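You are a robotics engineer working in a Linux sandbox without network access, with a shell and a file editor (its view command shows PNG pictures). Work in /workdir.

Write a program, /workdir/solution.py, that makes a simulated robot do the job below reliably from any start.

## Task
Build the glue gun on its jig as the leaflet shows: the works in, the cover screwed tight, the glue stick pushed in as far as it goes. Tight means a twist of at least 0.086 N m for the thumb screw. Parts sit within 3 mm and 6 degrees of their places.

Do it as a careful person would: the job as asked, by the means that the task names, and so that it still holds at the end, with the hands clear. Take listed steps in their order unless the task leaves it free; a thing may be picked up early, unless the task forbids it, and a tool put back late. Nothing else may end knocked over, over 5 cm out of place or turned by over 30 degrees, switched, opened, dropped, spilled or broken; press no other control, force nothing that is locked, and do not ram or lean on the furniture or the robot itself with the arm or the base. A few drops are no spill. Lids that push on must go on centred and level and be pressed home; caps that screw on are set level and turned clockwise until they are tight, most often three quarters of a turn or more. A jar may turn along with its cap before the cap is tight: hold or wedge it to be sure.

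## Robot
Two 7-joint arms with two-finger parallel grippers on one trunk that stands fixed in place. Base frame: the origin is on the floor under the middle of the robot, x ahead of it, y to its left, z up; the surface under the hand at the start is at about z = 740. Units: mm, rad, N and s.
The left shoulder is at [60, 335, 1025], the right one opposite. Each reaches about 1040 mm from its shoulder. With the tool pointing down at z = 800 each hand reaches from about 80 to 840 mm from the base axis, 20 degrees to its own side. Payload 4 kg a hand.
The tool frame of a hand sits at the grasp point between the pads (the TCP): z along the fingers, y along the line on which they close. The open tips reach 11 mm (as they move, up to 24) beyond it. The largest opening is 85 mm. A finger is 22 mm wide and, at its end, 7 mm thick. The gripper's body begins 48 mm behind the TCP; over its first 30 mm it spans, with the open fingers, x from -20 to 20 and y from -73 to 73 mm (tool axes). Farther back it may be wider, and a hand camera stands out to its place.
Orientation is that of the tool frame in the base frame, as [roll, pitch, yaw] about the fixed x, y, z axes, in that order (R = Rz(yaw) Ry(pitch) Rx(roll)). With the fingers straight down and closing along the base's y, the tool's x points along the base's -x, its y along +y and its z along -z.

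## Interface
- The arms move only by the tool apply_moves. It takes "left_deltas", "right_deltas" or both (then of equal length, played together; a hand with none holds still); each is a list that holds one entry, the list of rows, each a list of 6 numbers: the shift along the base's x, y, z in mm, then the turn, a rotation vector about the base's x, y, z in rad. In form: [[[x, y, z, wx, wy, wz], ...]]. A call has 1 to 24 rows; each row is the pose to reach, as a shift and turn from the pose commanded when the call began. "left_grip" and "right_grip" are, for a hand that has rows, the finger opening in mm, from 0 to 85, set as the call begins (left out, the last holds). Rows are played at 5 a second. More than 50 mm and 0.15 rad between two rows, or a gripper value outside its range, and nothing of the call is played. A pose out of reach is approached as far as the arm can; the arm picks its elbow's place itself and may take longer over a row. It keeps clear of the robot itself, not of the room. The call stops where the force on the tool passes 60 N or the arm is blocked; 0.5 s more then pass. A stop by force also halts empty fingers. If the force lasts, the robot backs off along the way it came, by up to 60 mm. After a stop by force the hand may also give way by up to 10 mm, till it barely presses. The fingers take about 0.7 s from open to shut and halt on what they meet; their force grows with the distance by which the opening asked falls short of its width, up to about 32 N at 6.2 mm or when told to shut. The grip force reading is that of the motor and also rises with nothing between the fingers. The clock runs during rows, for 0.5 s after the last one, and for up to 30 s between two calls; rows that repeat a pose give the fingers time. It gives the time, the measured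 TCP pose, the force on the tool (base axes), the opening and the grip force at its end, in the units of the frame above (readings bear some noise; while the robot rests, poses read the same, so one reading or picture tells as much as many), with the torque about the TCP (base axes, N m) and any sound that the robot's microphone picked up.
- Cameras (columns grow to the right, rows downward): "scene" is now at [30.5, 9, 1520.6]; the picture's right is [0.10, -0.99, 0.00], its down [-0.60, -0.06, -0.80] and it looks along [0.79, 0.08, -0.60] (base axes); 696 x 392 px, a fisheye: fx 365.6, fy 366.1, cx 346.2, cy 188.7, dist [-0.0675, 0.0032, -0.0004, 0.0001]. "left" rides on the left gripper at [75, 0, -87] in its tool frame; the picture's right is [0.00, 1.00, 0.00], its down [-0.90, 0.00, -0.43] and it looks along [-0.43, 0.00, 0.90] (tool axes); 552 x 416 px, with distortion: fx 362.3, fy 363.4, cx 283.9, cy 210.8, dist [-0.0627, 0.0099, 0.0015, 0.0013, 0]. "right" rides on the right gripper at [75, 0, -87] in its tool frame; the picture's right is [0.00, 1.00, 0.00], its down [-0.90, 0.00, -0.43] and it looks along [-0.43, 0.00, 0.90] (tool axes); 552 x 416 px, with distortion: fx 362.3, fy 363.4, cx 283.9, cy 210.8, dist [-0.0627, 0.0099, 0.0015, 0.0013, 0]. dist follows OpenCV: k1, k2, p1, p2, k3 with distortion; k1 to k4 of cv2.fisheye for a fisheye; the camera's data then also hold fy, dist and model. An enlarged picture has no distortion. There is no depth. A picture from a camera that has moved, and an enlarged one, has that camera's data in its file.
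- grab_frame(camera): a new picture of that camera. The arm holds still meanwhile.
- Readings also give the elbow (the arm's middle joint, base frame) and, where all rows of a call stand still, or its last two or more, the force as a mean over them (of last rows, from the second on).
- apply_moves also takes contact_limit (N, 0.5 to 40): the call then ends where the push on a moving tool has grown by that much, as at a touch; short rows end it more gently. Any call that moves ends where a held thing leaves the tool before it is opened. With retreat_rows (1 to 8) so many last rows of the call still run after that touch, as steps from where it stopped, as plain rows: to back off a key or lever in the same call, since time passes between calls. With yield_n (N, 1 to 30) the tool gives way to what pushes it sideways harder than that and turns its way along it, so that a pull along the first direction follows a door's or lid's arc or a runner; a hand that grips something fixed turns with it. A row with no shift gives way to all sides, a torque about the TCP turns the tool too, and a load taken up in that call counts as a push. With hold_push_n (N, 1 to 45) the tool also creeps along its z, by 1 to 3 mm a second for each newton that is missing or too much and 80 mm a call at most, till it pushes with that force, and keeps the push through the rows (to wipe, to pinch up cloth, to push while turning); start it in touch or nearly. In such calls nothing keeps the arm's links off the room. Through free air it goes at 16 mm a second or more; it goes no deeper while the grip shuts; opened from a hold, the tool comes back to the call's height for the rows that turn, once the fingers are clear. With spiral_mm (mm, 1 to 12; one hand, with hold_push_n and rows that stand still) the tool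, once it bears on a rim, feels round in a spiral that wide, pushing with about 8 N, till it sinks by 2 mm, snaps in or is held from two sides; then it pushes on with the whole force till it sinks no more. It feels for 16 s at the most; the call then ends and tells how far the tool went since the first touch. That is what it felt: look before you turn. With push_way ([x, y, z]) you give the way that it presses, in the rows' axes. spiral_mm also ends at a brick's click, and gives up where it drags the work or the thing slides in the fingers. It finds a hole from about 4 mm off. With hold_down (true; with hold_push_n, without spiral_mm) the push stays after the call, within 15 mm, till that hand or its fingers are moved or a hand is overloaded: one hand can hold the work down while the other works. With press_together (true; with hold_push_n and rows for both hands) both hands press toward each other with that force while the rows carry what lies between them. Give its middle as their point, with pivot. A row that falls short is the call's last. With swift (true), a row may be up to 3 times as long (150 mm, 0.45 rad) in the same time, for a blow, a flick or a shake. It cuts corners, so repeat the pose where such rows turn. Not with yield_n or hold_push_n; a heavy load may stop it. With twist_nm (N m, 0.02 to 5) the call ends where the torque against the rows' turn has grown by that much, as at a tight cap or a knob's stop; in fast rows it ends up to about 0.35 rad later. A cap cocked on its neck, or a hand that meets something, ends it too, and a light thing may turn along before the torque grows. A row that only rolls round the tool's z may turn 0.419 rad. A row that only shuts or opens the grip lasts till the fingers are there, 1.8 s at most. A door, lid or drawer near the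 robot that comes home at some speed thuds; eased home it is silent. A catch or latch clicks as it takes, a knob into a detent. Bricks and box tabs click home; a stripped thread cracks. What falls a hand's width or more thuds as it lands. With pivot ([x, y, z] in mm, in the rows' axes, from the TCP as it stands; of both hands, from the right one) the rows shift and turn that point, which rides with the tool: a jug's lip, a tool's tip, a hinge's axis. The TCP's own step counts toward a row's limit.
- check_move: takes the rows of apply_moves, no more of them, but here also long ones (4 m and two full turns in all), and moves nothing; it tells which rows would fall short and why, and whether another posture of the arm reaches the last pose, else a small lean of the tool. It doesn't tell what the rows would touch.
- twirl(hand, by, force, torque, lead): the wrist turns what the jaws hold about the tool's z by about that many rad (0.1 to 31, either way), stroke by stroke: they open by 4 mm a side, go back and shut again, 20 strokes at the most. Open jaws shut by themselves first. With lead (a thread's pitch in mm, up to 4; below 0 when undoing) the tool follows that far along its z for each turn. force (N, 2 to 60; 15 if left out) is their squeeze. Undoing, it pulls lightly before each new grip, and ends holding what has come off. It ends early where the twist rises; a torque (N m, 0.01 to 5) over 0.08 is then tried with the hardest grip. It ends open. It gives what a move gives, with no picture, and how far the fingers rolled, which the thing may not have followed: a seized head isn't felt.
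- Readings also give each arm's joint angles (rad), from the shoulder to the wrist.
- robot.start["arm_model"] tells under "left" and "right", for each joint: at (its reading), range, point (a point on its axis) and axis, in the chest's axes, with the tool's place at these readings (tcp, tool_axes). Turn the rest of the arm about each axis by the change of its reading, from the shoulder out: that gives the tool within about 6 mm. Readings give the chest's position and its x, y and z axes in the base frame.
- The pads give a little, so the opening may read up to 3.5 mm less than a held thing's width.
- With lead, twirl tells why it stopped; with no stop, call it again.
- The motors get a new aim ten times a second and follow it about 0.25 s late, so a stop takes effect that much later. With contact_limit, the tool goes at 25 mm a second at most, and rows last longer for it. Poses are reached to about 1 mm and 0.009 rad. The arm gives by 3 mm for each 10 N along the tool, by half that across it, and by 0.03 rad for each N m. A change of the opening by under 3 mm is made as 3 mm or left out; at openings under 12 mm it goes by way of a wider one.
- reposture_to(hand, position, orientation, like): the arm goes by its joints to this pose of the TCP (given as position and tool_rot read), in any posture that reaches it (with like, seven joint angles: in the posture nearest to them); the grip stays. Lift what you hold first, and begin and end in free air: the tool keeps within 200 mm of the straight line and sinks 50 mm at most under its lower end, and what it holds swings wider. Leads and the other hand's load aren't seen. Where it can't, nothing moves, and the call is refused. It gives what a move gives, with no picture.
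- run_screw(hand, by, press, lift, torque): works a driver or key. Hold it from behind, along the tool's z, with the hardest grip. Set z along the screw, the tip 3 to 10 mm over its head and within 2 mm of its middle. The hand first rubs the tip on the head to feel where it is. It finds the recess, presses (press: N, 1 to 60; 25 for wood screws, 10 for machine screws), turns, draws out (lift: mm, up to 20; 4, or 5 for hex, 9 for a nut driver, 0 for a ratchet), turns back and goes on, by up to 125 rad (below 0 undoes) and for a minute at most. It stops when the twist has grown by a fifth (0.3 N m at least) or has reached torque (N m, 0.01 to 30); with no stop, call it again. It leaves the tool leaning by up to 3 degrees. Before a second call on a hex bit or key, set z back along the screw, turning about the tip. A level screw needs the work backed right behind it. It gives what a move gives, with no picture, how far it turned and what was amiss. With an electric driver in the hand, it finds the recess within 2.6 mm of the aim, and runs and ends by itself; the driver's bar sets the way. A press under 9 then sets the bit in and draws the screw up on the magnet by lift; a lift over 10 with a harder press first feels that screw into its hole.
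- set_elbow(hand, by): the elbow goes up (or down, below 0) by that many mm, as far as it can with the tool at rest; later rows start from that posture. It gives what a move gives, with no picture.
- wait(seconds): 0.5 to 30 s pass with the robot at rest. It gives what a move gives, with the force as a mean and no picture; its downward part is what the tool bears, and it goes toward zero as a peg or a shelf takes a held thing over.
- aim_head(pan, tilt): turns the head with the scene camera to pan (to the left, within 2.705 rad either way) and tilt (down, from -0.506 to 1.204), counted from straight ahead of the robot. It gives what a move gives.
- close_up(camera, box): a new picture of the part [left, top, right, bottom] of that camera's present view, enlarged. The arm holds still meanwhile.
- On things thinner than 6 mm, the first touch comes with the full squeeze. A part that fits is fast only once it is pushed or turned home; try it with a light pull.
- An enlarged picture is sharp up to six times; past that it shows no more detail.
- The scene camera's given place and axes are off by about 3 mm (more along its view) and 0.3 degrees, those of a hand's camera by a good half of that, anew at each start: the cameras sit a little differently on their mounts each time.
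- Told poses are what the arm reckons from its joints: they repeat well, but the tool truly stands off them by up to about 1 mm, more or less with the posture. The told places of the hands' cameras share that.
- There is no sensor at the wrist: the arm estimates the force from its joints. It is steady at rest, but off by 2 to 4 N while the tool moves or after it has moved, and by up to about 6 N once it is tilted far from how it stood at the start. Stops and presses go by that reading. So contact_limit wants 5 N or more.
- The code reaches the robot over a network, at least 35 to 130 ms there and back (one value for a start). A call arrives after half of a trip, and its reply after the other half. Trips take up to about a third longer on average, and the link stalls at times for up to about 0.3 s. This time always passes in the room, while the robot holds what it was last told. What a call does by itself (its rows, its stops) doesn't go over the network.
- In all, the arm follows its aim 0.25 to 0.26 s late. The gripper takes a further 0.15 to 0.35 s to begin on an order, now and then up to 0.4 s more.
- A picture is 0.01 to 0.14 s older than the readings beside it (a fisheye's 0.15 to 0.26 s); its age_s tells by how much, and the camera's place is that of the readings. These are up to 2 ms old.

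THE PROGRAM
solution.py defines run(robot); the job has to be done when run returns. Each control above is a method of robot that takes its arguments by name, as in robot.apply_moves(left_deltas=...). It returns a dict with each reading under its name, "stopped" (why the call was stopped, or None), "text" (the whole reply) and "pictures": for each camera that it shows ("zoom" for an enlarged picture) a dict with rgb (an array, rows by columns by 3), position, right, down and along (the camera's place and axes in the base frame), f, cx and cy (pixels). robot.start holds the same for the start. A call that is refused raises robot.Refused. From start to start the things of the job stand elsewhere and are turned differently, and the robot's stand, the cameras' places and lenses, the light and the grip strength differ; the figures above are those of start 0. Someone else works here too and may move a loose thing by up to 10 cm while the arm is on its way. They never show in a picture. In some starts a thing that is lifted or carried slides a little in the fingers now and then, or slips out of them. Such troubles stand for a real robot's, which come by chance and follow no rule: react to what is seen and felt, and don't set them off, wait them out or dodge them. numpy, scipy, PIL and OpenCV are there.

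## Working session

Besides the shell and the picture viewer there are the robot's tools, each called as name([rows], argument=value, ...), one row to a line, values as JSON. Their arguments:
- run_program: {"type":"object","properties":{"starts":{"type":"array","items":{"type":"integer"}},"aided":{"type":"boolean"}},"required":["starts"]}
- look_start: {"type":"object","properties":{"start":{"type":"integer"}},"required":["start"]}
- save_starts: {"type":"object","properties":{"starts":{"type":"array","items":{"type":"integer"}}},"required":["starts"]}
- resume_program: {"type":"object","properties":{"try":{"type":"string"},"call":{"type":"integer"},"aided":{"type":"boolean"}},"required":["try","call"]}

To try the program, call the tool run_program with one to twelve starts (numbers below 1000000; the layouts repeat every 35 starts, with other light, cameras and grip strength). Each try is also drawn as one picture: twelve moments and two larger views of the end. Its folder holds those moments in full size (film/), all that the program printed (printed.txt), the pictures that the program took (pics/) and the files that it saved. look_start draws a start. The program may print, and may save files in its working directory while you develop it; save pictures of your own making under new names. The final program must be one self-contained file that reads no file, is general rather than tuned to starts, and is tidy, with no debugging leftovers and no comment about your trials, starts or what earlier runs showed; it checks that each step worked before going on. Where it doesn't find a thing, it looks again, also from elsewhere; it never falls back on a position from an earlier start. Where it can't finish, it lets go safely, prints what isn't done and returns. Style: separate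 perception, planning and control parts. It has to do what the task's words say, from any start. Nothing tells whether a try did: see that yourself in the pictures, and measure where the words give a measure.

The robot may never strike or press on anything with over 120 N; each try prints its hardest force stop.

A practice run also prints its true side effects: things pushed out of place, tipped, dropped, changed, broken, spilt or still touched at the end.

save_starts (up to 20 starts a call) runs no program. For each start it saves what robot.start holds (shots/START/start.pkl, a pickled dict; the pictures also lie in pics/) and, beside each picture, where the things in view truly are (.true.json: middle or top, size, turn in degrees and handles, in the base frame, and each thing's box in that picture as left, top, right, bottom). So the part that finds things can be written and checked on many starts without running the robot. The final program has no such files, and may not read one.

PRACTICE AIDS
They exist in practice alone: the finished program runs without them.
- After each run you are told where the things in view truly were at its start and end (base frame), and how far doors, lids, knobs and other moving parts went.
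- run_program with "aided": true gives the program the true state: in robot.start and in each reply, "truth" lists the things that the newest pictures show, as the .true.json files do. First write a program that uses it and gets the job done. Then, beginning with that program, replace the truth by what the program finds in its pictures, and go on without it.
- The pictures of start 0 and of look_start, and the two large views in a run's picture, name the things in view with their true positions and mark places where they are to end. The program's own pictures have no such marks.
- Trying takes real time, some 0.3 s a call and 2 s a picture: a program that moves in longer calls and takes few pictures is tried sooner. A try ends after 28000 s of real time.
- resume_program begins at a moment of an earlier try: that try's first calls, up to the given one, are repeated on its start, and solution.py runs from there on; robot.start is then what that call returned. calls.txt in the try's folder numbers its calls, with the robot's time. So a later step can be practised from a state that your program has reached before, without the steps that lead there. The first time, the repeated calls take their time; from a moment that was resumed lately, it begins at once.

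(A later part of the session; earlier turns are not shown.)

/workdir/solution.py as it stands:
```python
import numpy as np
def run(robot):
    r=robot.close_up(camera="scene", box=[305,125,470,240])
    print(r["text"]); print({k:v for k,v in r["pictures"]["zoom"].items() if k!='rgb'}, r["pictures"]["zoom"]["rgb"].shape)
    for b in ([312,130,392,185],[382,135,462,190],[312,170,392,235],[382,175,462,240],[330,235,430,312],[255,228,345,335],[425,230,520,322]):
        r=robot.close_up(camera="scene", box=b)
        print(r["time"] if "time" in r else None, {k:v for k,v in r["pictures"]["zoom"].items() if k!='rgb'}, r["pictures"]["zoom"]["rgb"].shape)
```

View /workdir/runs/003_start0/pics/001_zoom.png

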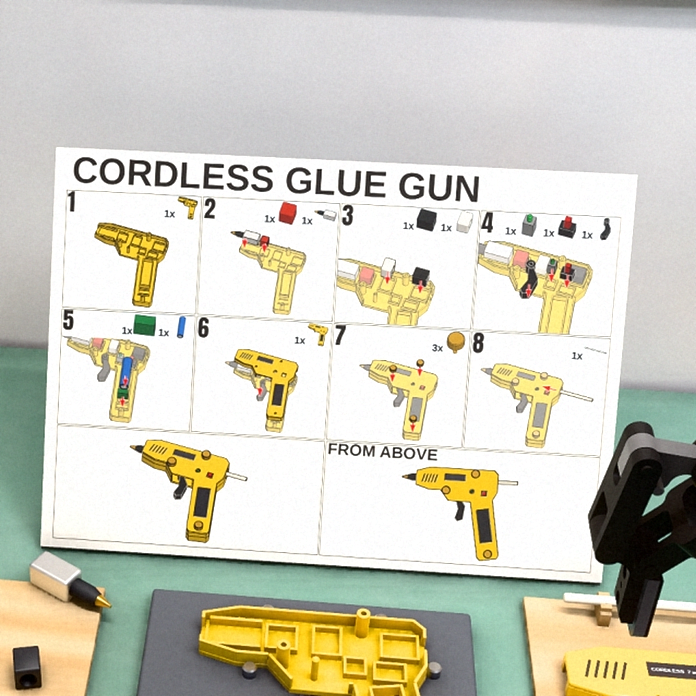

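View /workdir/runs/003_start0/pics/006_zoom.png

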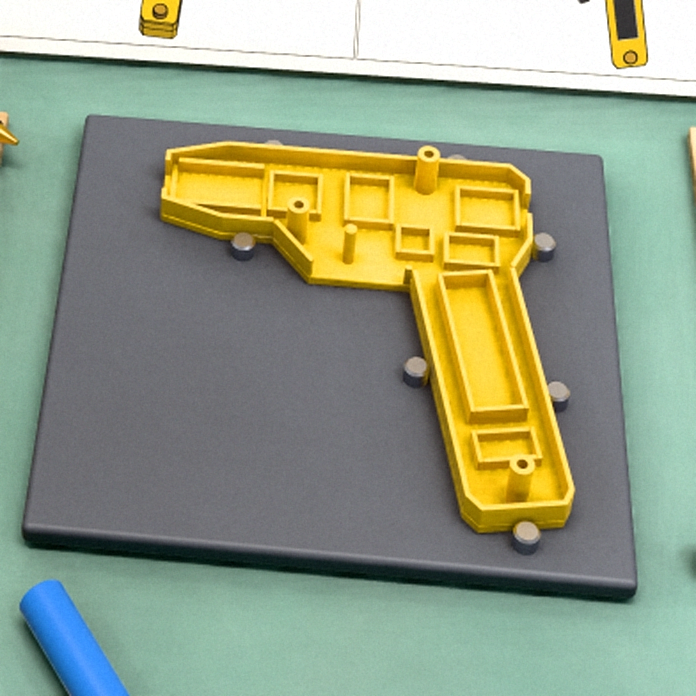

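View /workdir/runs/003_start0/film.png

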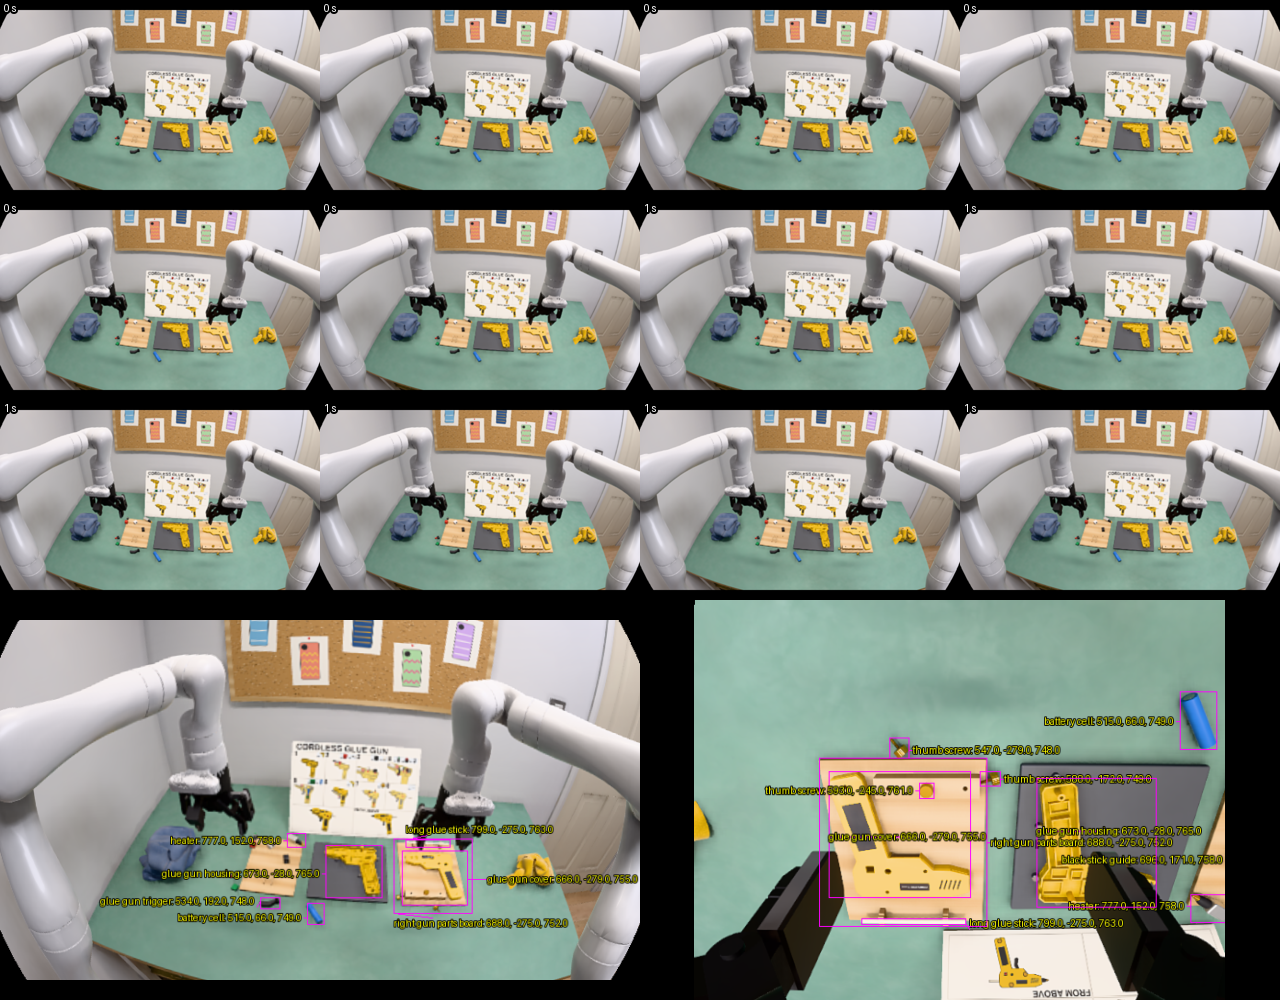

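View /workdir/runs/003_start0/pics/002_zoom.png

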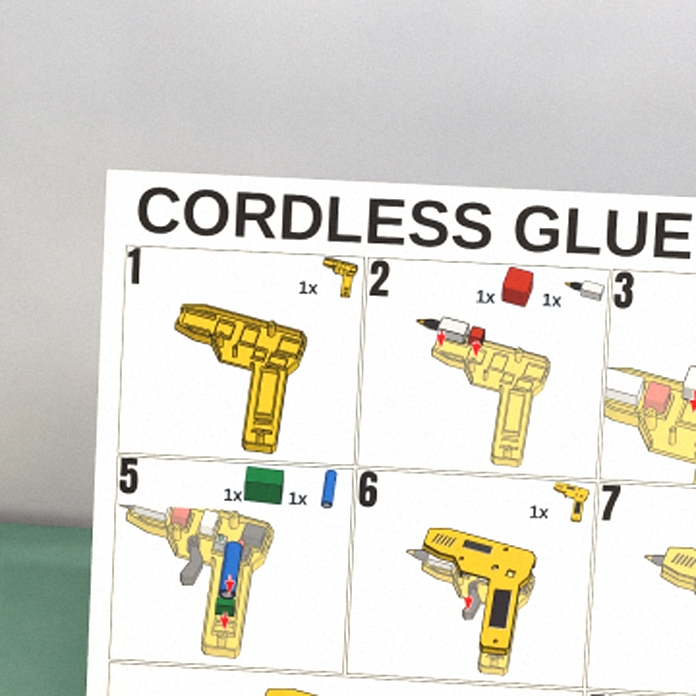

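View /workdir/runs/003_start0/pics/003_zoom.png

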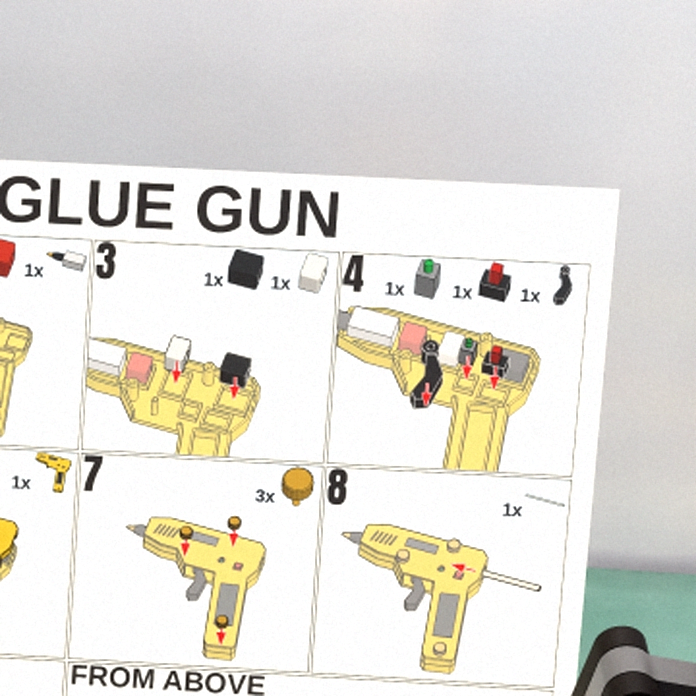

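View /workdir/runs/003_start0/pics/007_zoom.png

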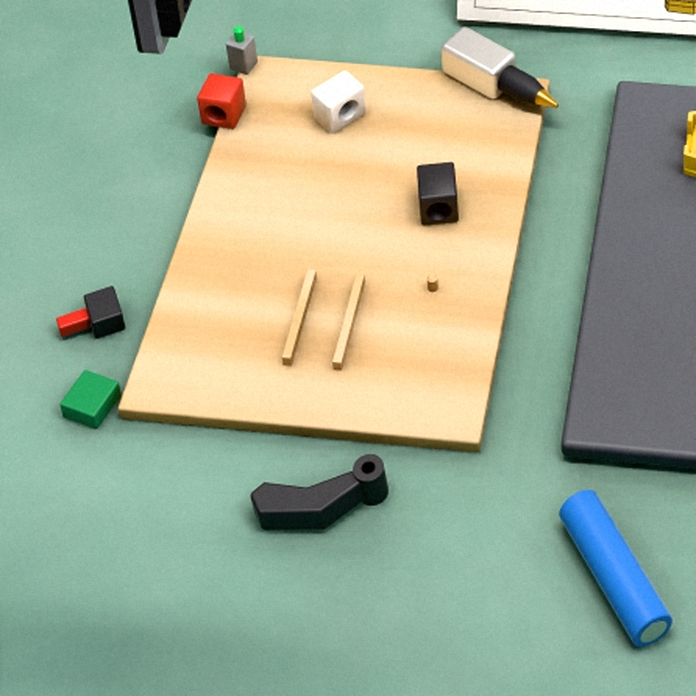

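View /workdir/runs/003_start0/pics/008_zoom.png

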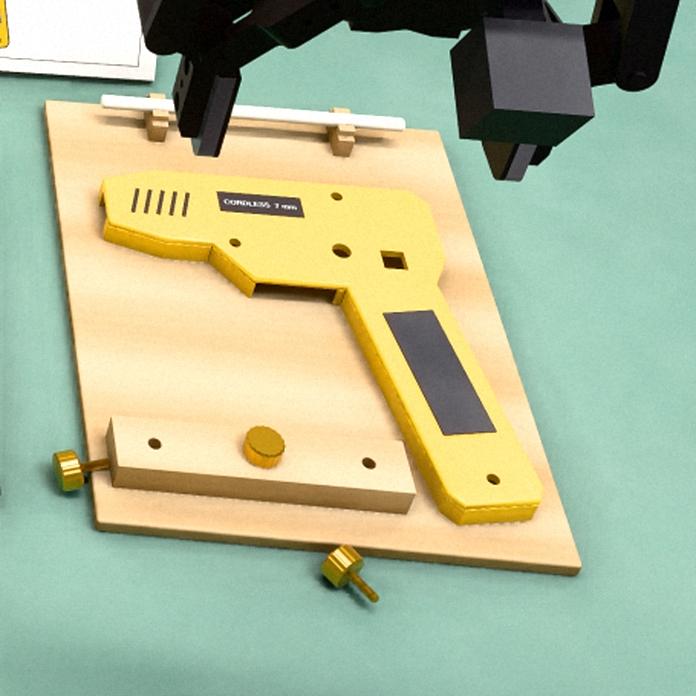

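```bash
cd /workdir; python3 -c "
import json,glob
T={}
for s in range(20):
    th=json.load(open(f'shots/{s}/pics/000_scene.true.json'))['things']
    k=0
    for t in th:
        n=t['name']
        if n=='thumb screw': k+=1; n+=str(k)
        T.setdefault(n,[]).append((s,t))
for n,l in T.items():
    print(n, set(tuple(t['size']) for s,t in l), len(l))
    print('  ', ' | '.join(f\"{s}:{t['centre'][0]:.0f},{t['centre'][1]:.0f},{t['centre'][2]:.0f} y{t['yaw']:.0f} t{t['tilt']}\" for s,t in l))
"; python3 -c "
import importlib
for m in 'numpy scipy cv2 PIL torch sklearn matplotlib mujoco numba skimage'.split():
    try: print(m, importlib.import_module(m).__version__)
    except Exception as e: print(m,'no')
"; which gcc g++ cc
```

```text
heater {(69.0, 20.0, 20.0)} 20
   0:777,152,758 y60 t0 | 1:703,132,758 y-90 t0 | 2:689,196,758 y-85 t0 | 3:720,127,758 y-123 t0 | 4:732,203,758 y75 t0 | 5:733,231,758 y-153 t0 | 6:753,282,758 y-90 t0 | 7:724,211,758 y-12 t0 | 8:785,241,758 y-132 t0 | 9:715,143,758 y106 t0 | 10:754,194,758 y-144 t0 | 11:734,235,758 y-116 t0 | 12:748,262,758 y-110 t0 | 13:683,193,758 y-95 t0 | 14:771,230,758 y114 t0 | 15:733,188,758 y-138 t0 | 16:753,132,758 y-90 t0 | 17:739,137,758 y160 t0 | 18:707,182,758 y-86 t0 | 19:783,45,758 y132 t0
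red stick sleeve {(18.0, 18.0, 20.0)} 19
   0:744,289,758 y174 t0 | 1:619,225,758 y-90 t0 | 2:747,296,750 y99 t0 | 3:563,197,758 y15 t0 | 4:682,319,749 y-167 t90 | 5:586,317,749 y-172 t90 | 6:641,361,758 y-4 t0 | 7:581,284,758 y-5 t0 | 8:640,359,749 y-140 t90 | 10:768,361,749 y166 t90 | 11:730,317,758 y-5 t0 | 12:646,299,758 y129 t0 | 13:710,253,758 y56 t0 | 14:697,329,758 y39 t0 | 15:629,208,758 y-22 t0 | 16:817,136,749 y103 t90 | 17:497,251,749 y-90 t90 | 18:668,262,758 y85 t0 | 19:649,213,749 y66 t90
white feed carriage {(16.0, 22.0, 20.0)} 20
   0:750,231,758 y49 t0 | 1:650,155,758 y-90 t0 | 2:634,216,758 y-85 t0 | 3:621,149,758 y59 t0 | 4:681,205,758 y145 t0 | 5:683,164,758 y-176 t0 | 6:702,325,758 y71 t0 | 7:634,214,758 y103 t0 | 8:729,223,758 y32 t0 | 9:701,82,758 y65 t0 | 10:767,279,758 y172 t0 | 11:652,283,758 y9 t0 | 12:742,183,758 y166 t0 | 13:633,221,758 y-95 t0 | 14:653,196,758 y70 t0 | 15:721,60,748 y56 t90 | 16:717,174,758 y131 t0 | 17:642,173,758 y-173 t0 | 18:631,221,758 y-30 t0 | 19:716,126,758 y87 t0
black stick guide {(22.0, 18.0, 20.0)} 20
   0:696,171,758 y14 t0 | 1:590,59,749 y-15 t90 | 2:654,144,758 y168 t0 | 3:650,105,758 y-90 t0 | 4:650,155,758 y-90 t0 | 5:637,111,751 y163 t90 | 6:711,253,758 y-26 t0 | 7:711,165,758 y177 t0 | 8:727,164,749 y-18 t90 | 9:629,174,758 y-78 t0 | 10:646,192,758 y20 t0 | 11:637,191,758 y-135 t0 | 12:684,160,751 y12 t90 | 13:642,120,749 y-169 t90 | 14:700,205,758 y-90 t0 | 15:650,105,758 y-90 t0 | 16:715,117,758 y-57 t0 | 17:664,117,750 y-169 t0 | 18:656,152,758 y-86 t0 | 19:689,8,751 y136 t90
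glue gun trigger {(24.0, 56.0, 18.0)} 20
   0:534,192,748 y-168 t3 | 1:476,159,748 y-162 t3 | 2:469,25,748 y106 t3 | 3:576,110,756 y-90 t3 | 4:474,100,748 y-74 t3 | 5:465,169,748 y152 t3 | 6:511,240,748 y92 t3 | 7:553,169,756 y102 t3 | 8:563,228,754 y-51 t18 | 9:561,87,756 y10 t5 | 10:594,192,756 y-4 t4 | 11:469,122,748 y-31 t3 | 12:601,186,756 y-64 t8 | 13:555,183,756 y-95 t3 | 14:520,96,748 y28 t3 | 15:515,127,754 y-58 t18 | 16:592,89,756 y28 t6 | 17:568,148,756 y137 t3 | 18:552,159,756 y128 t3 | 19:627,12,749 y3 t90
power switch {(18.0, 12.0, 28.0)} 19
   0:616,318,746 y-149 t90 | 1:577,207,762 y122 t0 | 2:747,127,754 y102 t0 | 3:665,269,746 y14 t90 | 4:530,247,762 y-146 t0 | 5:766,267,746 y73 t90 | 6:747,389,762 y112 t0 | 7:704,260,762 y74 t0 | 8:587,307,762 y-180 t0 | 10:627,394,754 y116 t0 | 11:490,294,746 y91 t90 | 12:699,370,746 y173 t90 | 13:527,279,762 y-19 t0 | 14:763,318,762 y154 t0 | 15:523,228,762 y101 t0 | 16:721,223,762 y80 t0 | 17:756,298,746 y127 t90 | 18:769,199,746 y92 t90 | 19:787,162,762 y-118 t0
pilot light module {(11.0, 11.0, 27.0)} 19
   0:779,288,761 y73 t0 | 1:723,200,761 y-95 t0 | 2:685,300,761 y-127 t0 | 3:722,193,761 y16 t0 | 4:700,260,761 y-90 t0 | 5:698,286,761 y-27 t0 | 6:774,371,761 y-89 t0 | 7:617,299,745 y-130 t90 | 8:715,298,761 y64 t0 | 10:702,315,761 y-159 t0 | 11:591,358,745 y-26 t90 | 12:816,262,745 y85 t90 | 13:676,289,761 y64 t0 | 14:715,295,761 y48 t0 | 15:574,213,761 y-120 t0 | 16:747,236,761 y95 t0 | 17:606,315,745 y24 t90 | 18:610,282,761 y89 t0 | 19:684,154,761 y136 t0
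battery cell {(18.0, 65.0, 18.0)} 20
   0:515,66,749 y125 t0 | 1:526,63,749 y-90 t45 | 2:519,187,757 y-96 t9 | 3:469,137,749 y-92 t0 | 4:499,178,754 y101 t14 | 5:563,107,749 y-94 t171 | 6:623,311,757 y-90 t7 | 7:485,190,749 y-155 t0 | 8:536,111,749 y10 t0 | 9:485,103,749 y-54 t0 | 10:623,261,757 y-90 t7 | 11:573,261,757 y-90 t7 | 12:522,217,749 y171 t0 | 13:491,131,749 y-127 t84 | 14:540,246,749 y-163 t0 | 15:466,58,749 y-121 t0 | 16:514,114,749 y-38 t0 | 17:573,211,757 y-90 t8 | 18:466,154,749 y-59 t0 | 19:487,135,749 y145 t140
charging module {(20.0, 10.0, 18.0)} 20
   0:573,304,745 y164 t90 | 1:548,210,757 y-90 t0 | 2:648,273,757 y-85 t0 | 3:524,198,757 y-57 t0 | 4:540,312,745 y-168 t90 | 5:533,284,757 y-114 t0 | 6:671,369,757 y-98 t0 | 7:504,253,745 y60 t90 | 8:741,354,749 y0 t0 | 9:533,258,745 y-4 t90 | 10:625,309,757 y167 t0 | 11:585,310,757 y-152 t0 | 12:637,353,745 y27 t90 | 13:618,260,757 y-87 t0 | 14:632,338,757 y116 t0 | 15:675,257,750 y101 t90 | 16:584,222,757 y138 t0 | 17:671,243,757 y155 t0 | 18:523,268,757 y89 t0 | 19:571,199,753 y-99 t38
glue gun cover {(167.0, 178.0, 15.0)} 20
   0:666,-279,755 y-90 t0 | 1:616,-328,755 y-90 t0 | 2:616,-278,755 y-90 t0 | 3:616,-328,755 y-90 t0 | 4:622,-284,755 y-87 t0 | 5:616,-278,755 y-90 t0 | 6:666,-179,755 y-90 t0 | 7:616,-279,755 y-90 t0 | 8:643,-229,755 y-102 t0 | 9:616,-328,755 y-90 t0 | 10:666,-228,755 y-90 t0 | 11:611,-229,755 y-87 t0 | 12:676,-232,755 y-91 t0 | 13:617,-281,755 y-88 t0 | 14:666,-228,755 y-90 t0 | 15:616,-328,755 y-90 t0 | 16:676,-329,755 y-91 t0 | 17:616,-278,755 y-90 t0 | 18:616,-278,755 y-90 t0 | 19:666,-378,755 y-90 t0
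long glue stick {(150.0, 7.0, 7.0)} 20
   0:799,-275,763 y-90 t8 | 1:749,-325,763 y-90 t8 | 2:749,-275,763 y-90 t8 | 3:749,-325,763 y-90 t8 | 4:756,-274,763 y-87 t8 | 5:749,-275,763 y-90 t8 | 6:799,-175,763 y-90 t8 | 7:749,-275,763 y-90 t8 | 8:773,-253,763 y-102 t8 | 9:749,-325,763 y-90 t8 | 10:799,-225,763 y-90 t8 | 11:743,-218,763 y-87 t8 | 12:809,-230,763 y-91 t8 | 13:750,-273,763 y-88 t8 | 14:799,-225,763 y-90 t8 | 15:749,-325,763 y-90 t8 | 16:809,-327,763 y-91 t8 | 17:750,-275,763 y-90 t8 | 18:749,-275,763 y-90 t8 | 19:799,-375,763 y-90 t8
thumb screw1 {(16.0, 16.0, 23.0)} 20
   0:588,-172,749 y166 t98 | 1:644,-196,748 y22 t90 | 2:543,-200,761 y-90 t0 | 3:543,-250,761 y-90 t0 | 4:546,-209,761 y-87 t0 | 5:561,-161,748 y-3 t90 | 6:741,-66,748 y-43 t90 | 7:543,-200,761 y-90 t0 | 8:653,-105,748 y78 t90 | 9:561,-209,748 y67 t90 | 10:702,-118,748 y-24 t90 | 11:533,-155,761 y-87 t0 | 12:748,-93,748 y-88 t90 | 13:542,-205,761 y-88 t0 | 14:593,-150,761 y-90 t0 | 15:585,-214,751 y-95 t180 | 16:602,-210,748 y106 t90 | 17:543,-200,761 y-90 t0 | 18:543,-200,761 y-90 t0 | 19:593,-300,761 y-90 t0
thumb screw2 {(16.0, 16.0, 23.0)} 20
   0:593,-245,761 y-90 t0 | 1:543,-295,761 y-90 t0 | 2:709,-174,750 y22 t99 | 3:543,-295,761 y-90 t0 | 4:534,-171,748 y13 t90 | 5:543,-245,761 y-90 t0 | 6:593,-145,761 y-90 t0 | 7:628,-158,748 y-85 t90 | 8:711,-122,748 y94 t90 | 9:696,-214,748 y-152 t90 | 10:593,-195,761 y-90 t0 | 11:649,-112,748 y-16 t90 | 12:623,-108,748 y27 t90 | 13:615,-165,748 y-163 t90 | 14:648,-125,750 y16 t101 | 15:704,-202,751 y49 t180 | 16:604,-295,761 y-91 t0 | 17:558,-160,748 y-165 t90 | 18:598,-149,748 y29 t90 | 19:593,-345,761 y-90 t0
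thumb screw3 {(16.0, 16.0, 23.0)} 20
   0:547,-279,748 y-144 t90 | 1:473,-325,748 y25 t90 | 2:501,-294,751 y72 t180 | 3:479,-366,748 y142 t90 | 4:489,-370,748 y173 t90 | 5:482,-330,748 y14 t90 | 6:504,-222,748 y-67 t90 | 7:471,-287,748 y34 t90 | 8:557,-336,748 y-62 t90 | 9:483,-375,748 y28 t90 | 10:503,-237,748 y62 t90 | 11:539,-245,761 y-87 t0 | 12:517,-266,748 y4 t90 | 13:474,-315,748 y-58 t90 | 14:522,-227,748 y-2 t90 | 15:472,-341,748 y83 t90 | 16:603,-340,761 y-91 t0 | 17:458,-385,748 y-153 t90 | 18:472,-318,748 y109 t90 | 19:537,-394,748 y-160 t90
right gun parts board {(200.0, 250.0, 24.0)} 14
   0:688,-275,752 y-90 t0 | 1:638,-325,752 y-90 t0 | 2:638,-275,752 y-90 t0 | 4:644,-279,752 y-87 t0 | 5:638,-275,752 y-90 t0 | 6:688,-175,752 y-90 t0 | 8:665,-230,752 y-102 t0 | 9:638,-325,752 y-90 t0 | 10:688,-225,752 y-90 t0 | 11:633,-224,752 y-87 t0 | 12:698,-228,752 y-91 t0 | 14:688,-225,752 y-90 t0 | 15:638,-325,752 y-90 t0 | 17:638,-275,752 y-90 t0
glue gun housing {(167.0, 178.0, 26.0)} 10
   0:673,-28,765 y-90 t0 | 1:623,-77,765 y-90 t0 | 7:623,-28,765 y-90 t0 | 9:623,-77,765 y-90 t0 | 10:673,23,765 y-90 t0 | 11:623,23,765 y-90 t0 | 12:673,23,765 y-90 t0 | 13:623,-28,765 y-90 t0 | 17:623,-27,765 y-90 t0 | 19:673,-127,765 y-90 t0
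left gun parts board {(160.0, 220.0, 16.0)} 13
   2:612,219,748 y-85 t0 | 3:628,160,748 y-90 t0 | 4:628,210,748 y-90 t0 | 5:628,210,748 y-90 t0 | 6:678,310,748 y-90 t0 | 7:629,205,748 y-90 t0 | 8:678,260,748 y-90 t0 | 13:611,228,748 y-95 t0 | 14:678,260,748 y-90 t0 | 15:628,160,748 y-90 t0 | 16:678,160,748 y-90 t0 | 18:630,205,748 y-86 t0 | 19:678,110,748 y-90 t0
glue gun jig {(230.0, 220.0, 20.0)} 4
   3:628,-70,750 y-90 t0 | 9:628,-70,750 y-90 t0 | 16:678,-70,750 y-90 t0 | 18:628,-20,750 y-90 t0
numpy 2.3.5
scipy 1.16.1
cv2 4.12.0
PIL 12.3.0
torch no
sklearn no
matplotlib no
mujoco 3.10.0
numba no
skimage noTraceback (most recent call last):
  File "<string>", line 12, in <module>
    print(n, set(tuple(t['size']) for s,t in l), len(l))
             ~~~^^^^^^^^^^^^^^^^^^^^^^^^^^^^^^^
  File "<string>", line 12, in <genexpr>
    print(n, set(tuple(t['size']) for s,t in l), len(l))
                       ~^^^^^^^^
KeyError: 'size'
which: no gcc in (/usr/local/sbin:/usr/local/bin:/usr/sbin:/usr/bin:/sbin:/bin)
which: no g++ in (/usr/local/sbin:/usr/local/bin:/usr/sbin:/usr/bin:/sbin:/bin)
which: no cc in (/usr/local/sbin:/usr/local/bin:/usr/sbin:/usr/bin:/sbin:/bin)
```

save_starts(starts=[20,21,22])

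```text
shots/20: start.pkl, pics/000_scene.true.json, pics/000_right.true.json, pics/000_left.true.json
shots/21: start.pkl, pics/000_scene.true.json, pics/000_right.true.json, pics/000_left.true.json
shots/22: start.pkl, pics/000_scene.true.json, pics/000_right.true.json, pics/000_left.true.json
```

```bash
cd /workdir; python3 -c "
import json,glob
seen={}
for s in range(20):
  for c in ('scene','left','right'):
    for t in json.load(open(f'shots/{s}/pics/000_{c}.true.json'))['things']:
        if t['name'] not in seen:
            seen[t['name']]=1
            if len(seen)>14: print(s,t)
"
python3 -c "
import cv2,numpy as np
ims=[cv2.imread(f'/workdir/shots/{s}/pics/000_scene.png')[100:392,110:610] for s in range(2,14)]
cv2.imwrite('/tmp/m.png',np.vstack([np.hstack(ims[i*3:i*3+3]) for i in range(4)]))
"
```

```text
2 {'name': 'left gun parts board', 'centre': [612.0, 219.0, 748.0], 'size': [160.0, 220.0, 16.0], 'yaw': -85.0, 'tilt': 0, 'foot_top_z': [740.0, 756.0], 'box': [249, 137, 315, 202]}
3 {'name': 'glue gun jig', 'centre': [628.0, -70.0, 750.0], 'size': [230.0, 220.0, 20.0], 'yaw': -90.0, 'tilt': 0, 'foot_top_z': [740.0, 760.0], 'box': [390, 39, 490, 124]}
9 {'name': 'denim shorts', 'centre': [597.0, 514.0, 773.0], 'corners': [[491.0, 569.0, 741.0], [523.0, 421.0, 774.0], [746.0, 477.0, 742.0], [720.0, 595.0, 743.0]], 'top_z': 855.0, 'own_corners': [[587.0, 468.0, 741.0], [717.0, 477.0, 741.0], [715.0, 582.0, 746.0], [567.0, 607.0, 742.0]], 'lies_open': 0.18, 'neck': [673.0, 534.0, 741.0], 'box': [60, 241, 134, 339]}
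```

View /tmp/m.png

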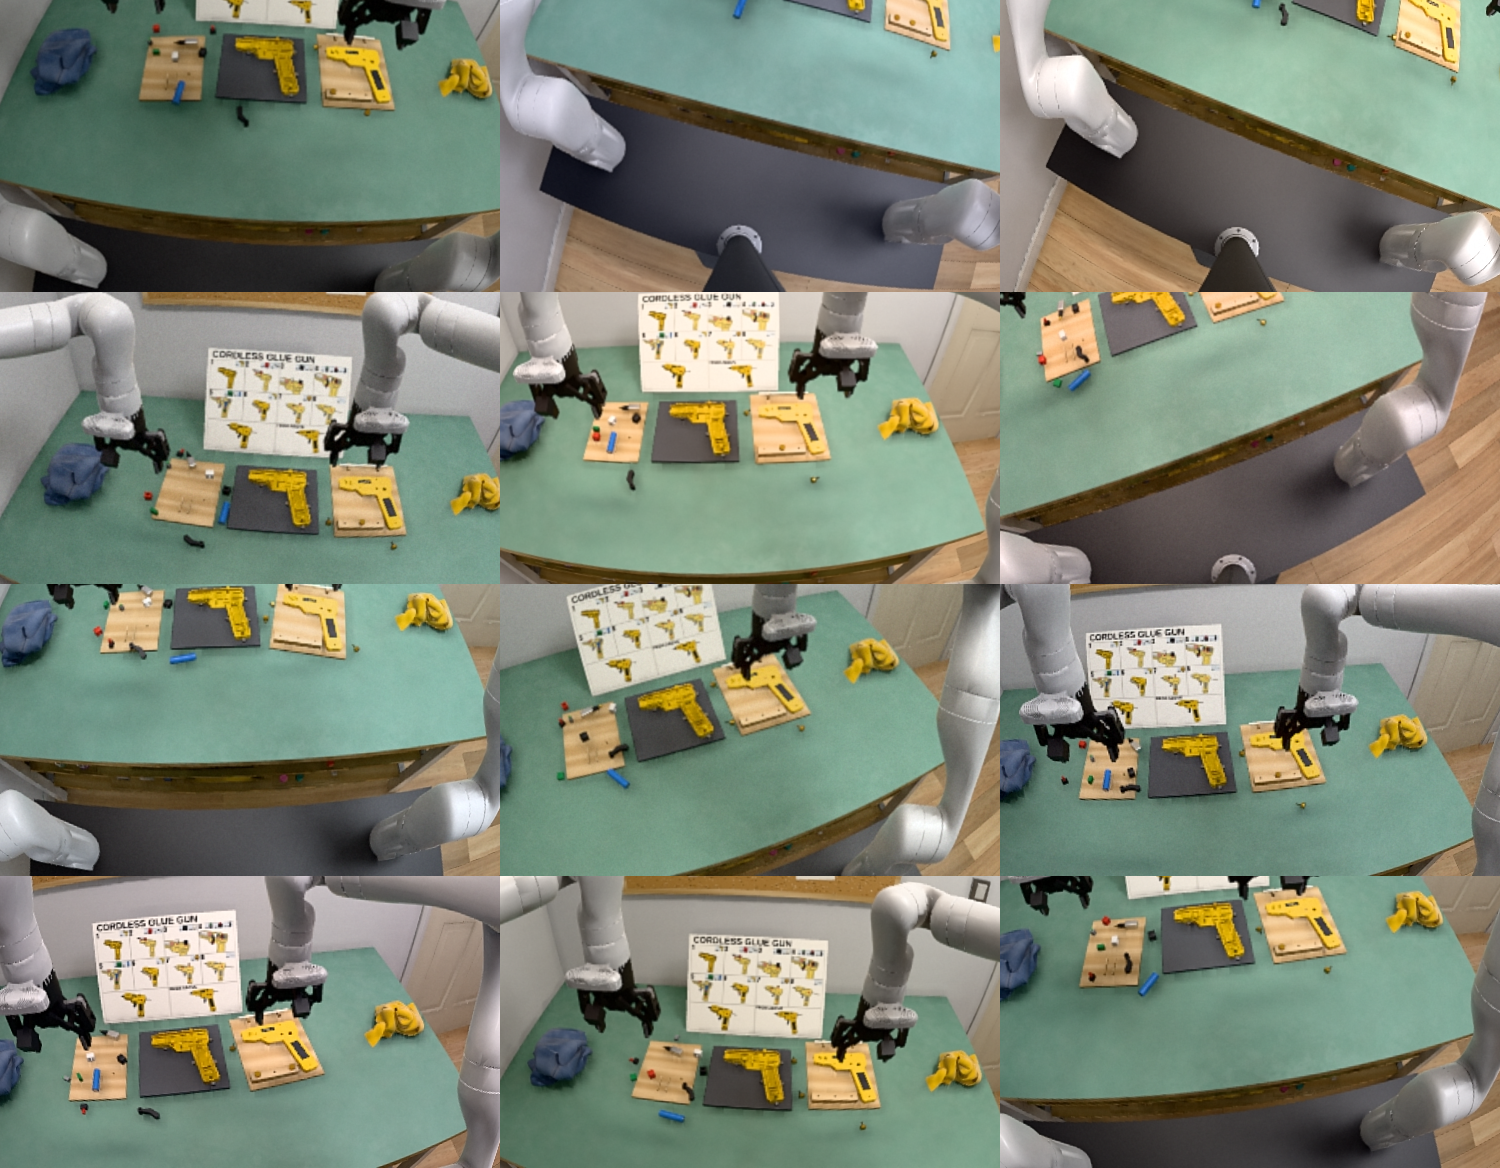

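```bash
mkdir -p /workdir/dev /workdir/data; cd /workdir; cat > dev/base0.py <<'EOF'
import numpy as np, time, pickle, json
from scipy.spatial.transform import Rotation as Rot
def rv(v): return Rot.from_rotvec(v).as_matrix()
def lg(R): return Rot.from_matrix(R).as_rotvec()
DOWN=np.diag([-1.,1,-1])
def down(yaw=0,tilt=0):
    """yaw deg about base z; tilt deg about tool y (positive: camera goes up)"""
    return rv([0,0,np.radians(yaw)])@DOWN@rv([0,-np.radians(tilt),0])
CAM=np.array([75.,0,-87]); ALONG=np.array([-0.4312,0,0.9023])
class Arm:
    def __init__(s,robot,side):
        s.r=robot; s.side=side; s.last=robot.start; s.sync(robot.start)
    def sync(s,r):
        s.p=np.array(r[s.side+'_position'],float); s.R=Rot.from_euler('xyz',r[s.side+'_tool_rot']).as_matrix()
    def go(s,p,R=None,grip=None,step=40,hold=1,**kw):
        R=s.R if R is None else R; p=np.array(p,float)
        d=p-s.p; w=lg(R@s.R.T)
        n=int(max(1,np.ceil(np.linalg.norm(d)/step),np.ceil(np.linalg.norm(w)/0.14)))
        p0,R0=s.p.copy(),s.R.copy()
        fr=[(i+1)/n for i in range(n)]+[1]*hold
        for k in range(0,len(fr),24):
            rows=[list(p0+d*f-s.p)+list(lg(rv(w*f)@R0@s.R.T)) for f in fr[k:k+24]]
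            a={s.side+'_deltas':[[[float(x) for x in r] for r in rows]]}
            if grip is not None: a[s.side+'_grip']=float(grip)
            t=time.time(); r=s.r.apply_moves(**a,**kw); s.dt=time.time()-t
            f=fr[k:k+24][-1]; s.p=p0+d*f; s.R=rv(w*f)@R0; s.last=r
            if r['stopped']: print('STOP',r['text']); s.sync(r); break
        return r
    def err(s):
        r=s.last
        return np.round(np.array(r[s.side+'_position'])-s.p,2), np.round(lg(Rot.from_euler('xyz',r[s.side+'_tool_rot']).as_matrix()@s.R.T),4)
    def look(s,target,dist,yaw,tilt,**kw):
        R=down(yaw,tilt); return s.go(np.array(target)-R@(CAM+ALONG*dist),R,**kw)
def thing(r,name): return [t for t in r['truth'] if t['name']==name]
EOF
cat dev/base0.py > solution.py; cat >> solution.py <<'EOF'
def run(robot):
    print(robot.start['truth'][:2])
    L=Arm(robot,'left'); A=Arm(robot,'right')
    r=L.go([450,400,1050]); print(r['text']); print(r.keys(), r['pictures'].keys(), L.dt, L.err())
    t=time.time(); r=robot.grab_frame(camera='left'); print(r['text'], r.keys(), time.time()-t)
    h=np.array([673,-28,760])
    for yaw,tilt in ((0,25.5),(0,0),(-90,0),(-180,0),(-180,25.5),(-270,0)):
        R=down(yaw,tilt); p=h-R@(CAM+ALONG*260)
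        rows=[list(p-A.p)+list(np.array([0,0,np.radians(yaw)]))]
        r=robot.check_move(right_deltas=[[[float(x) for x in rows[0]]]]); print(yaw,r['text'], r.keys())
    r=A.look(h,260,0,25.5); print(r['text'],A.dt,A.err())
    t=time.time(); r=robot.close_up(camera='right',box=[130,60,440,370]); print(r['text'],time.time()-t,{k:v for k,v in r["pictures"]["zoom"].items() if k!='rgb'}, r["pictures"]["zoom"]["rgb"].shape, r.keys())
    r=A.look(h,260,0,0); print(r['text'],A.dt,A.err())
    t=time.time(); r=robot.close_up(camera='right',box=[130,60,440,370]); print(r['text'],time.time()-t)
EOF
```

```text
(no output)
```

run_program(starts=[0], aided=true)

```text
start 0: the program ran to its end; ended at 7 s after 12 calls; force stops 0; side effects: none; picture: runs/005_start0/film.png
truly, at the start (base frame, mm): heater middle [777.0, 152.0, 758.0], turned 60.0 degrees; red stick sleeve middle [744.0, 289.0, 758.0], turned 174.0 degrees; white feed carriage middle [750.0, 231.0, 758.0], turned 49.0 degrees; black stick guide middle [696.0, 171.0, 758.0], turned 14.0 degrees; glue gun trigger middle [534.0, 192.0, 748.0], turned -168.0 degrees; power switch middle [616.0, 318.0, 746.0], turned -149.0 degrees; pilot light module middle [779.0, 288.0, 761.0], turned 73.0 degrees; battery cell middle [515.0, 66.0, 749.0], turned 125.0 degrees; charging module middle [573.0, 304.0, 745.0], turned 164.0 degrees; glue gun cover middle [666.0, -279.0, 755.0], turned -90.0 degrees; long glue stick middle [799.0, -275.0, 763.0], turned -90.0 degrees; thumb screw middle [588.0, -172.0, 749.0], turned 166.0 degrees; thumb screw middle [593.0, -245.0, 761.0], turned -90.0 degrees; thumb screw middle [547.0, -279.0, 748.0], turned -144.0 degrees; right gun parts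 board middle [688.0, -275.0, 752.0], turned -90.0 degrees; glue gun housing middle [673.0, -28.0, 765.0], turned -90.0 degrees
truly, at the end (base frame, mm): heater middle [777.0, 152.0, 758.0], turned 60.0 degrees; red stick sleeve middle [744.0, 289.0, 758.0], turned 174.0 degrees; white feed carriage middle [750.0, 231.0, 758.0], turned 49.0 degrees; black stick guide middle [696.0, 171.0, 758.0], turned 14.0 degrees; glue gun trigger middle [534.0, 192.0, 748.0], turned -168.0 degrees; power switch middle [616.0, 318.0, 746.0], turned -149.0 degrees; pilot light module middle [779.0, 288.0, 761.0], turned 73.0 degrees; battery cell middle [515.0, 66.0, 749.0], turned 125.0 degrees; charging module middle [573.0, 304.0, 745.0], turned 164.0 degrees; glue gun cover middle [666.0, -279.0, 755.0], turned -90.0 degrees; long glue stick middle [799.0, -275.0, 763.0], turned -90.0 degrees; thumb screw middle [588.0, -172.0, 749.0], turned 166.0 degrees; glue gun housing middle [673.0, -28.0, 765.0], turned -90.0 degrees; glue gun jig middle [678.0, -20.0, 750.0], turned -90.0 degrees; left gun parts board middle [678.0, 210.0, 748.0], turned -90.0 degrees; right gun parts board middle [688.0, -275.0, 752.0], turned -90.0 degrees
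 does with the tool turned by [0.367, -0.367, 0.0] rad about the base axes) dict_keys(['stopped', 'text', 'right hand would fall short', 'truth', 'pictures'])
-270 every row is in reach dict_keys(['stopped', 'text', 'every row is in reach', 'truth', 'pictures'])
time: 4.8
left_position: [449.9, 400.0, 1050.2]
left_tool_rot: [-3.14, 0.001, -3.14]
left_wrist_force: [1.1, 0.8, 1.6]
left_ft_torque: [-0.13, 0.25, -0.18]
left_width: 85.2
left_grasp_force: 0.0
left_joint angles: [-0.826, 0.33, -0.88, 1.576, 0.257, 1.356, 3.06]
left_elbow: [142.9, 431.9, 1425.1]
right_position: [575.8, -27.6, 877.6]
right_tool_rot: [-3.14, 0.441, -3.138]
right_wrist_force: [-0.3, -0.2, 1.0]
right_ft_torque: [-0.13, 0.14, 0.02]
right_width: 85.2
right_grasp_force: 0.2
right_joint angles: [0.305, 0.724, -0.588, 1.63, 1.03, 0.789, 1.712]
right_elbow: [324.8, -253.0, 1341.9]
right joints allow a turn about the tool's z of: [6.283, -1.396]
chest position: [0.1, 0.0, 1024.7]
chest axes: [[1.0, 0.0001, 0.0], [-0.0001, 1.0, 0.0], [0.0, 0.0, 1.0]]
head pan, tilt: [0.103, 0.646] 1.4360904693603516 (array([-0.16,  0.4 ,  0.36]), array([-0.0014,  0.0041,  0.0029]))
1.32 times; it has an f, cx and cy of its own 0.470508337020874 {'position': array([471.1, -28.4, 926.4]), 'right': array([-4.1e-03,  1.0e+00,  3.0e-04]), 'down': array([0.6315, 0.0025, 0.7754]), 'along': array([ 0.7754,  0.0034, -0.6315]), 'f': 477.5, 'cx': 274.9, 'cy': 203.4, 'age_s': 0.025} (417, 552, 3) dict_keys(['stopped', 'text', '1.32 times; it has an f, cx and cy of its own', 'truth', 'pictures'])
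time: 6.7
left_position: [449.9, 400.0, 1050.2]
left_tool_rot: [-3.14, 0.001, -3.14]
left_wrist_force: [1.0, 0.8, 1.7]
left_ft_torque: [-0.12, 0.25, -0.16]
left_width: 85.2
left_grasp_force: 0.0
left_joint angles: [-0.827, 0.33, -0.88, 1.576, 0.257, 1.356, 3.06]
left_elbow: [142.9, 431.9, 1425.1]
right_position: [635.4, -28.1, 907.3]
right_tool_rot: [3.14, 0.003, 3.14]
right_wrist_force: [-0.6, -0.7, -0.3]
right_ft_torque: [0.15, -0.27, -0.06]
right_width: 85.2
right_grasp_force: 0.2
right_joint angles: [0.237, 1.049, -0.798, 0.794, 0.672, 1.485, 2.367]
right_elbow: [414.2, -251.9, 1238.8]
right joints allow a turn about the tool's z of: [5.934, -0.698]
chest position: [0.1, 0.0, 1024.7]
chest axes: [[1.0, 0.0, 0.0], [0.0, 1.0, 0.0], [0.0, 0.0, 1.0]]
head pan, tilt: [0.103, 0.646] 1.0931463241577148 (array([-0.49, -0.1 , -0.3 ]), array([ 0.0016, -0.003 , -0.0016]))
1.32 times; it has an f, cx and cy of its own 0.7141640186309814
```

```bash
cd /workdir; head -c 3000 runs/005_start0/printed.txt; ls runs/005_start0/pics
```

```text
[{'name': 'heater', 'centre': [777.0, 152.0, 758.0], 'size': [69.0, 20.0, 20.0], 'yaw': 60.0, 'tilt': 0, 'foot_top_z': [748.0, 768.0]}, {'name': 'red stick sleeve', 'centre': [744.0, 289.0, 758.0], 'size': [18.0, 18.0, 20.0], 'yaw': 174.0, 'tilt': 0, 'foot_top_z': [748.0, 768.0]}]
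time: 1.8
left_position: [449.9, 399.7, 1050.2]
left_tool_rot: [-3.14, 0.001, -3.141]
left_wrist_force: [1.6, 0.7, 1.2]
left_ft_torque: [-0.11, 0.3, -0.2]
left_width: 85.2
left_grasp_force: 0.1
left_joint angles: [-0.827, 0.33, -0.881, 1.576, 0.257, 1.354, 3.06]
left_elbow: [142.9, 431.9, 1425.1]
right_position: [505.8, -198.9, 1050.5]
right_tool_rot: [-3.141, 0.0, -3.141]
right_wrist_force: [-0.9, 0.5, 1.0]
right_ft_torque: [-0.13, -0.07, 0.0]
right_width: 85.2
right_grasp_force: 0.1
right_joint angles: [-0.274, 0.539, -0.958, 1.349, 0.436, 1.471, 2.485]
right_elbow: [261.1, -395.2, 1389.0]
left joints allow a turn about the tool's z of: [0.873, -6.283]
chest position: [0.1, 0.0, 1024.7]
chest axes: [[1.0, 0.0001, 0.0], [-0.0001, 1.0, 0.0], [0.0, 0.0, 1.0]]
head pan, tilt: [0.103, 0.646]
dict_keys(['stopped', 'text', 'time', 'left_position', 'left_tool_rot', 'left_wrist_force', 'left_ft_torque', 'left_width', 'left_grasp_force', 'left_joint angles', 'left_elbow', 'right_position', 'right_tool_rot', 'right_wrist_force', 'right_ft_torque', 'right_width', 'right_grasp_force', 'right_joint angles', 'right_elbow', "left joints allow a turn about the tool's z of", 'chest position', 'chest axes', 'head pan, tilt', 'truth', 'pictures']) dict_keys([]) 1.112511396408081 (array([-0.1, -0.3,  0.2]), array([0., 0., 0.]))
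taken dict_keys(['stopped', 'text', 'taken', 'truth', 'pictures']) 0.5760118961334229
0 every row is in reach dict_keys(['stopped', 'text', 'every row is in reach', 'truth', 'pictures'])
0 every row is in reach dict_keys(['stopped', 'text', 'every row is in reach', 'truth', 'pictures'])
-90 every row is in reach dict_keys(['stopped', 'text', 'every row is in reach', 'truth', 'pictures'])
-180 right hand would fall short: row 1 (row 1: joint 4 at its end (1 is at the shoulder); short by 6.0 mm and 0.052 rad; no clear posture reaches the last pose from here; it does with the tool turned by [0.192, -0.192, 0.0] rad about the base axes) dict_keys(['stopped', 'text', 'right hand would fall short', 'truth', 'pictures'])
-180 right hand would fall short: row 1 (row 1: joint 4 at its end (1 is at the shoulder); short by 70.0 mm and 0.611 rad; no clear posture reaches the last pose from here; it does with the tool turned by [0.367, -0.367, 0.0] rad about the base axes) dict_keys(['stopped', 'text', 'right hand would fall short', 'truth', 'pictures'])
-270 every row is in reach dict_keys(['stopped', 'text', 'every row is in reach', 'truth', 'pictures'])
time: 4.8
left_position: [449.9, 400.0, 1050.2]
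left_tool_rot: [-3.14, 0.001, -3.14]
left_wrist_force: [1.1, 0.8, 1.6]
left_ft_torque: [-0.13, 0.25, -0.18]
left_width: 85.2
left_grasp_force: 0.0
left_joint angles: [-0.826, 0.000_left.json
000_left.png
000_right.json
000_right.png
000_scene.json
000_scene.png
002_left.json
002_left.png
010_zoom.json
010_zoom.png
013_zoom.json
013_zoom.png
```

```bash
cd /workdir; sed -i 's/rv(\[0,-np.radians(tilt),0\])/rv([0,np.radians(tilt),0])/' dev/base0.py; cat >> dev/base0.py <<'EOF'
SHOTS=[]
def proj_raw(pic,P):
    q=np.array([pic['right'],pic['down'],pic['along']])@(np.array(P,float)-pic['position'])
    x,y=q[0]/q[2],q[1]/q[2]; r2=x*x+y*y; k=1-0.0627*r2+0.0099*r2*r2
    return 283.9+362.3*x*k,210.8+363.4*y*k,q[2]
def campose(A):
    r=A.last; p=np.array(r[A.side+'_position']); R=Rot.from_euler('xyz',r[A.side+'_tool_rot']).as_matrix()
    return dict(position=p+R@CAM,right=R@[0,1,0],down=R@[-0.9023,0,-0.4312],along=R@ALONG)
def zoom(A,P,half,tag):
    u,v,z=proj_raw(campose(A),P); h=362*half/z
    box=[int(max(0,u-h*1.32)),int(max(0,v-h)),int(min(551,u+h*1.32)),int(min(415,v+h))]
    r=A.r.close_up(camera=A.side,box=box); keep(A,r['pictures']['zoom'],tag,r)
def frame(A,tag):
    r=A.r.grab_frame(camera=A.side); keep(A,r['pictures'][A.side],tag,r)
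def keep(A,pic,tag,r):
    pic=dict(pic); l=A.last
    pic.update(tag=tag,side=A.side,tcp=l[A.side+'_position'],rpy=l[A.side+'_tool_rot'],width=l[A.side+'_width'],q=l[A.side+'_joint angles'],truth=r.get('truth'))
    SHOTS.append(pic)
def dump(): pickle.dump(SHOTS,open('shots.pkl','wb'))
EOF
cat dev/base0.py > solution.py; cat >> solution.py <<'EOF'
def run(robot):
    L=Arm(robot,'left'); A=Arm(robot,'right')
    L.go([450,400,1050])
    h=np.array([673,-28,760])
    A.look(h,260,0,0,hold=3); frame(A,'h')
    for c in ([725,10,760],[725,-60,760],[640,-75,760]):
        A.look(c,190,0,18,hold=3); frame(A,'hf'); print(A.err())
        for dx in (-22,22):
            for dy in (-22,22):
                zoom(A,np.array(c)+[dx,dy,0],27,'hz')
    for yaw,tilt in ((0,-15),(-90,0),(-135,0),(45,0)):
        for c in ([725,-25,760],[640,-75,760]):
            A.look(c,190,yaw,tilt,hold=3); frame(A,'hf'); print(A.err())
            for d in ([[0,-45,0],[0,0,0],[0,45,0]] if c[0]>700 else [[-25,-8,0],[25,8,0]]):
                zoom(A,np.array(c)+d,30,'hz')
    dump()
EOF
```

```text
(no output)
```

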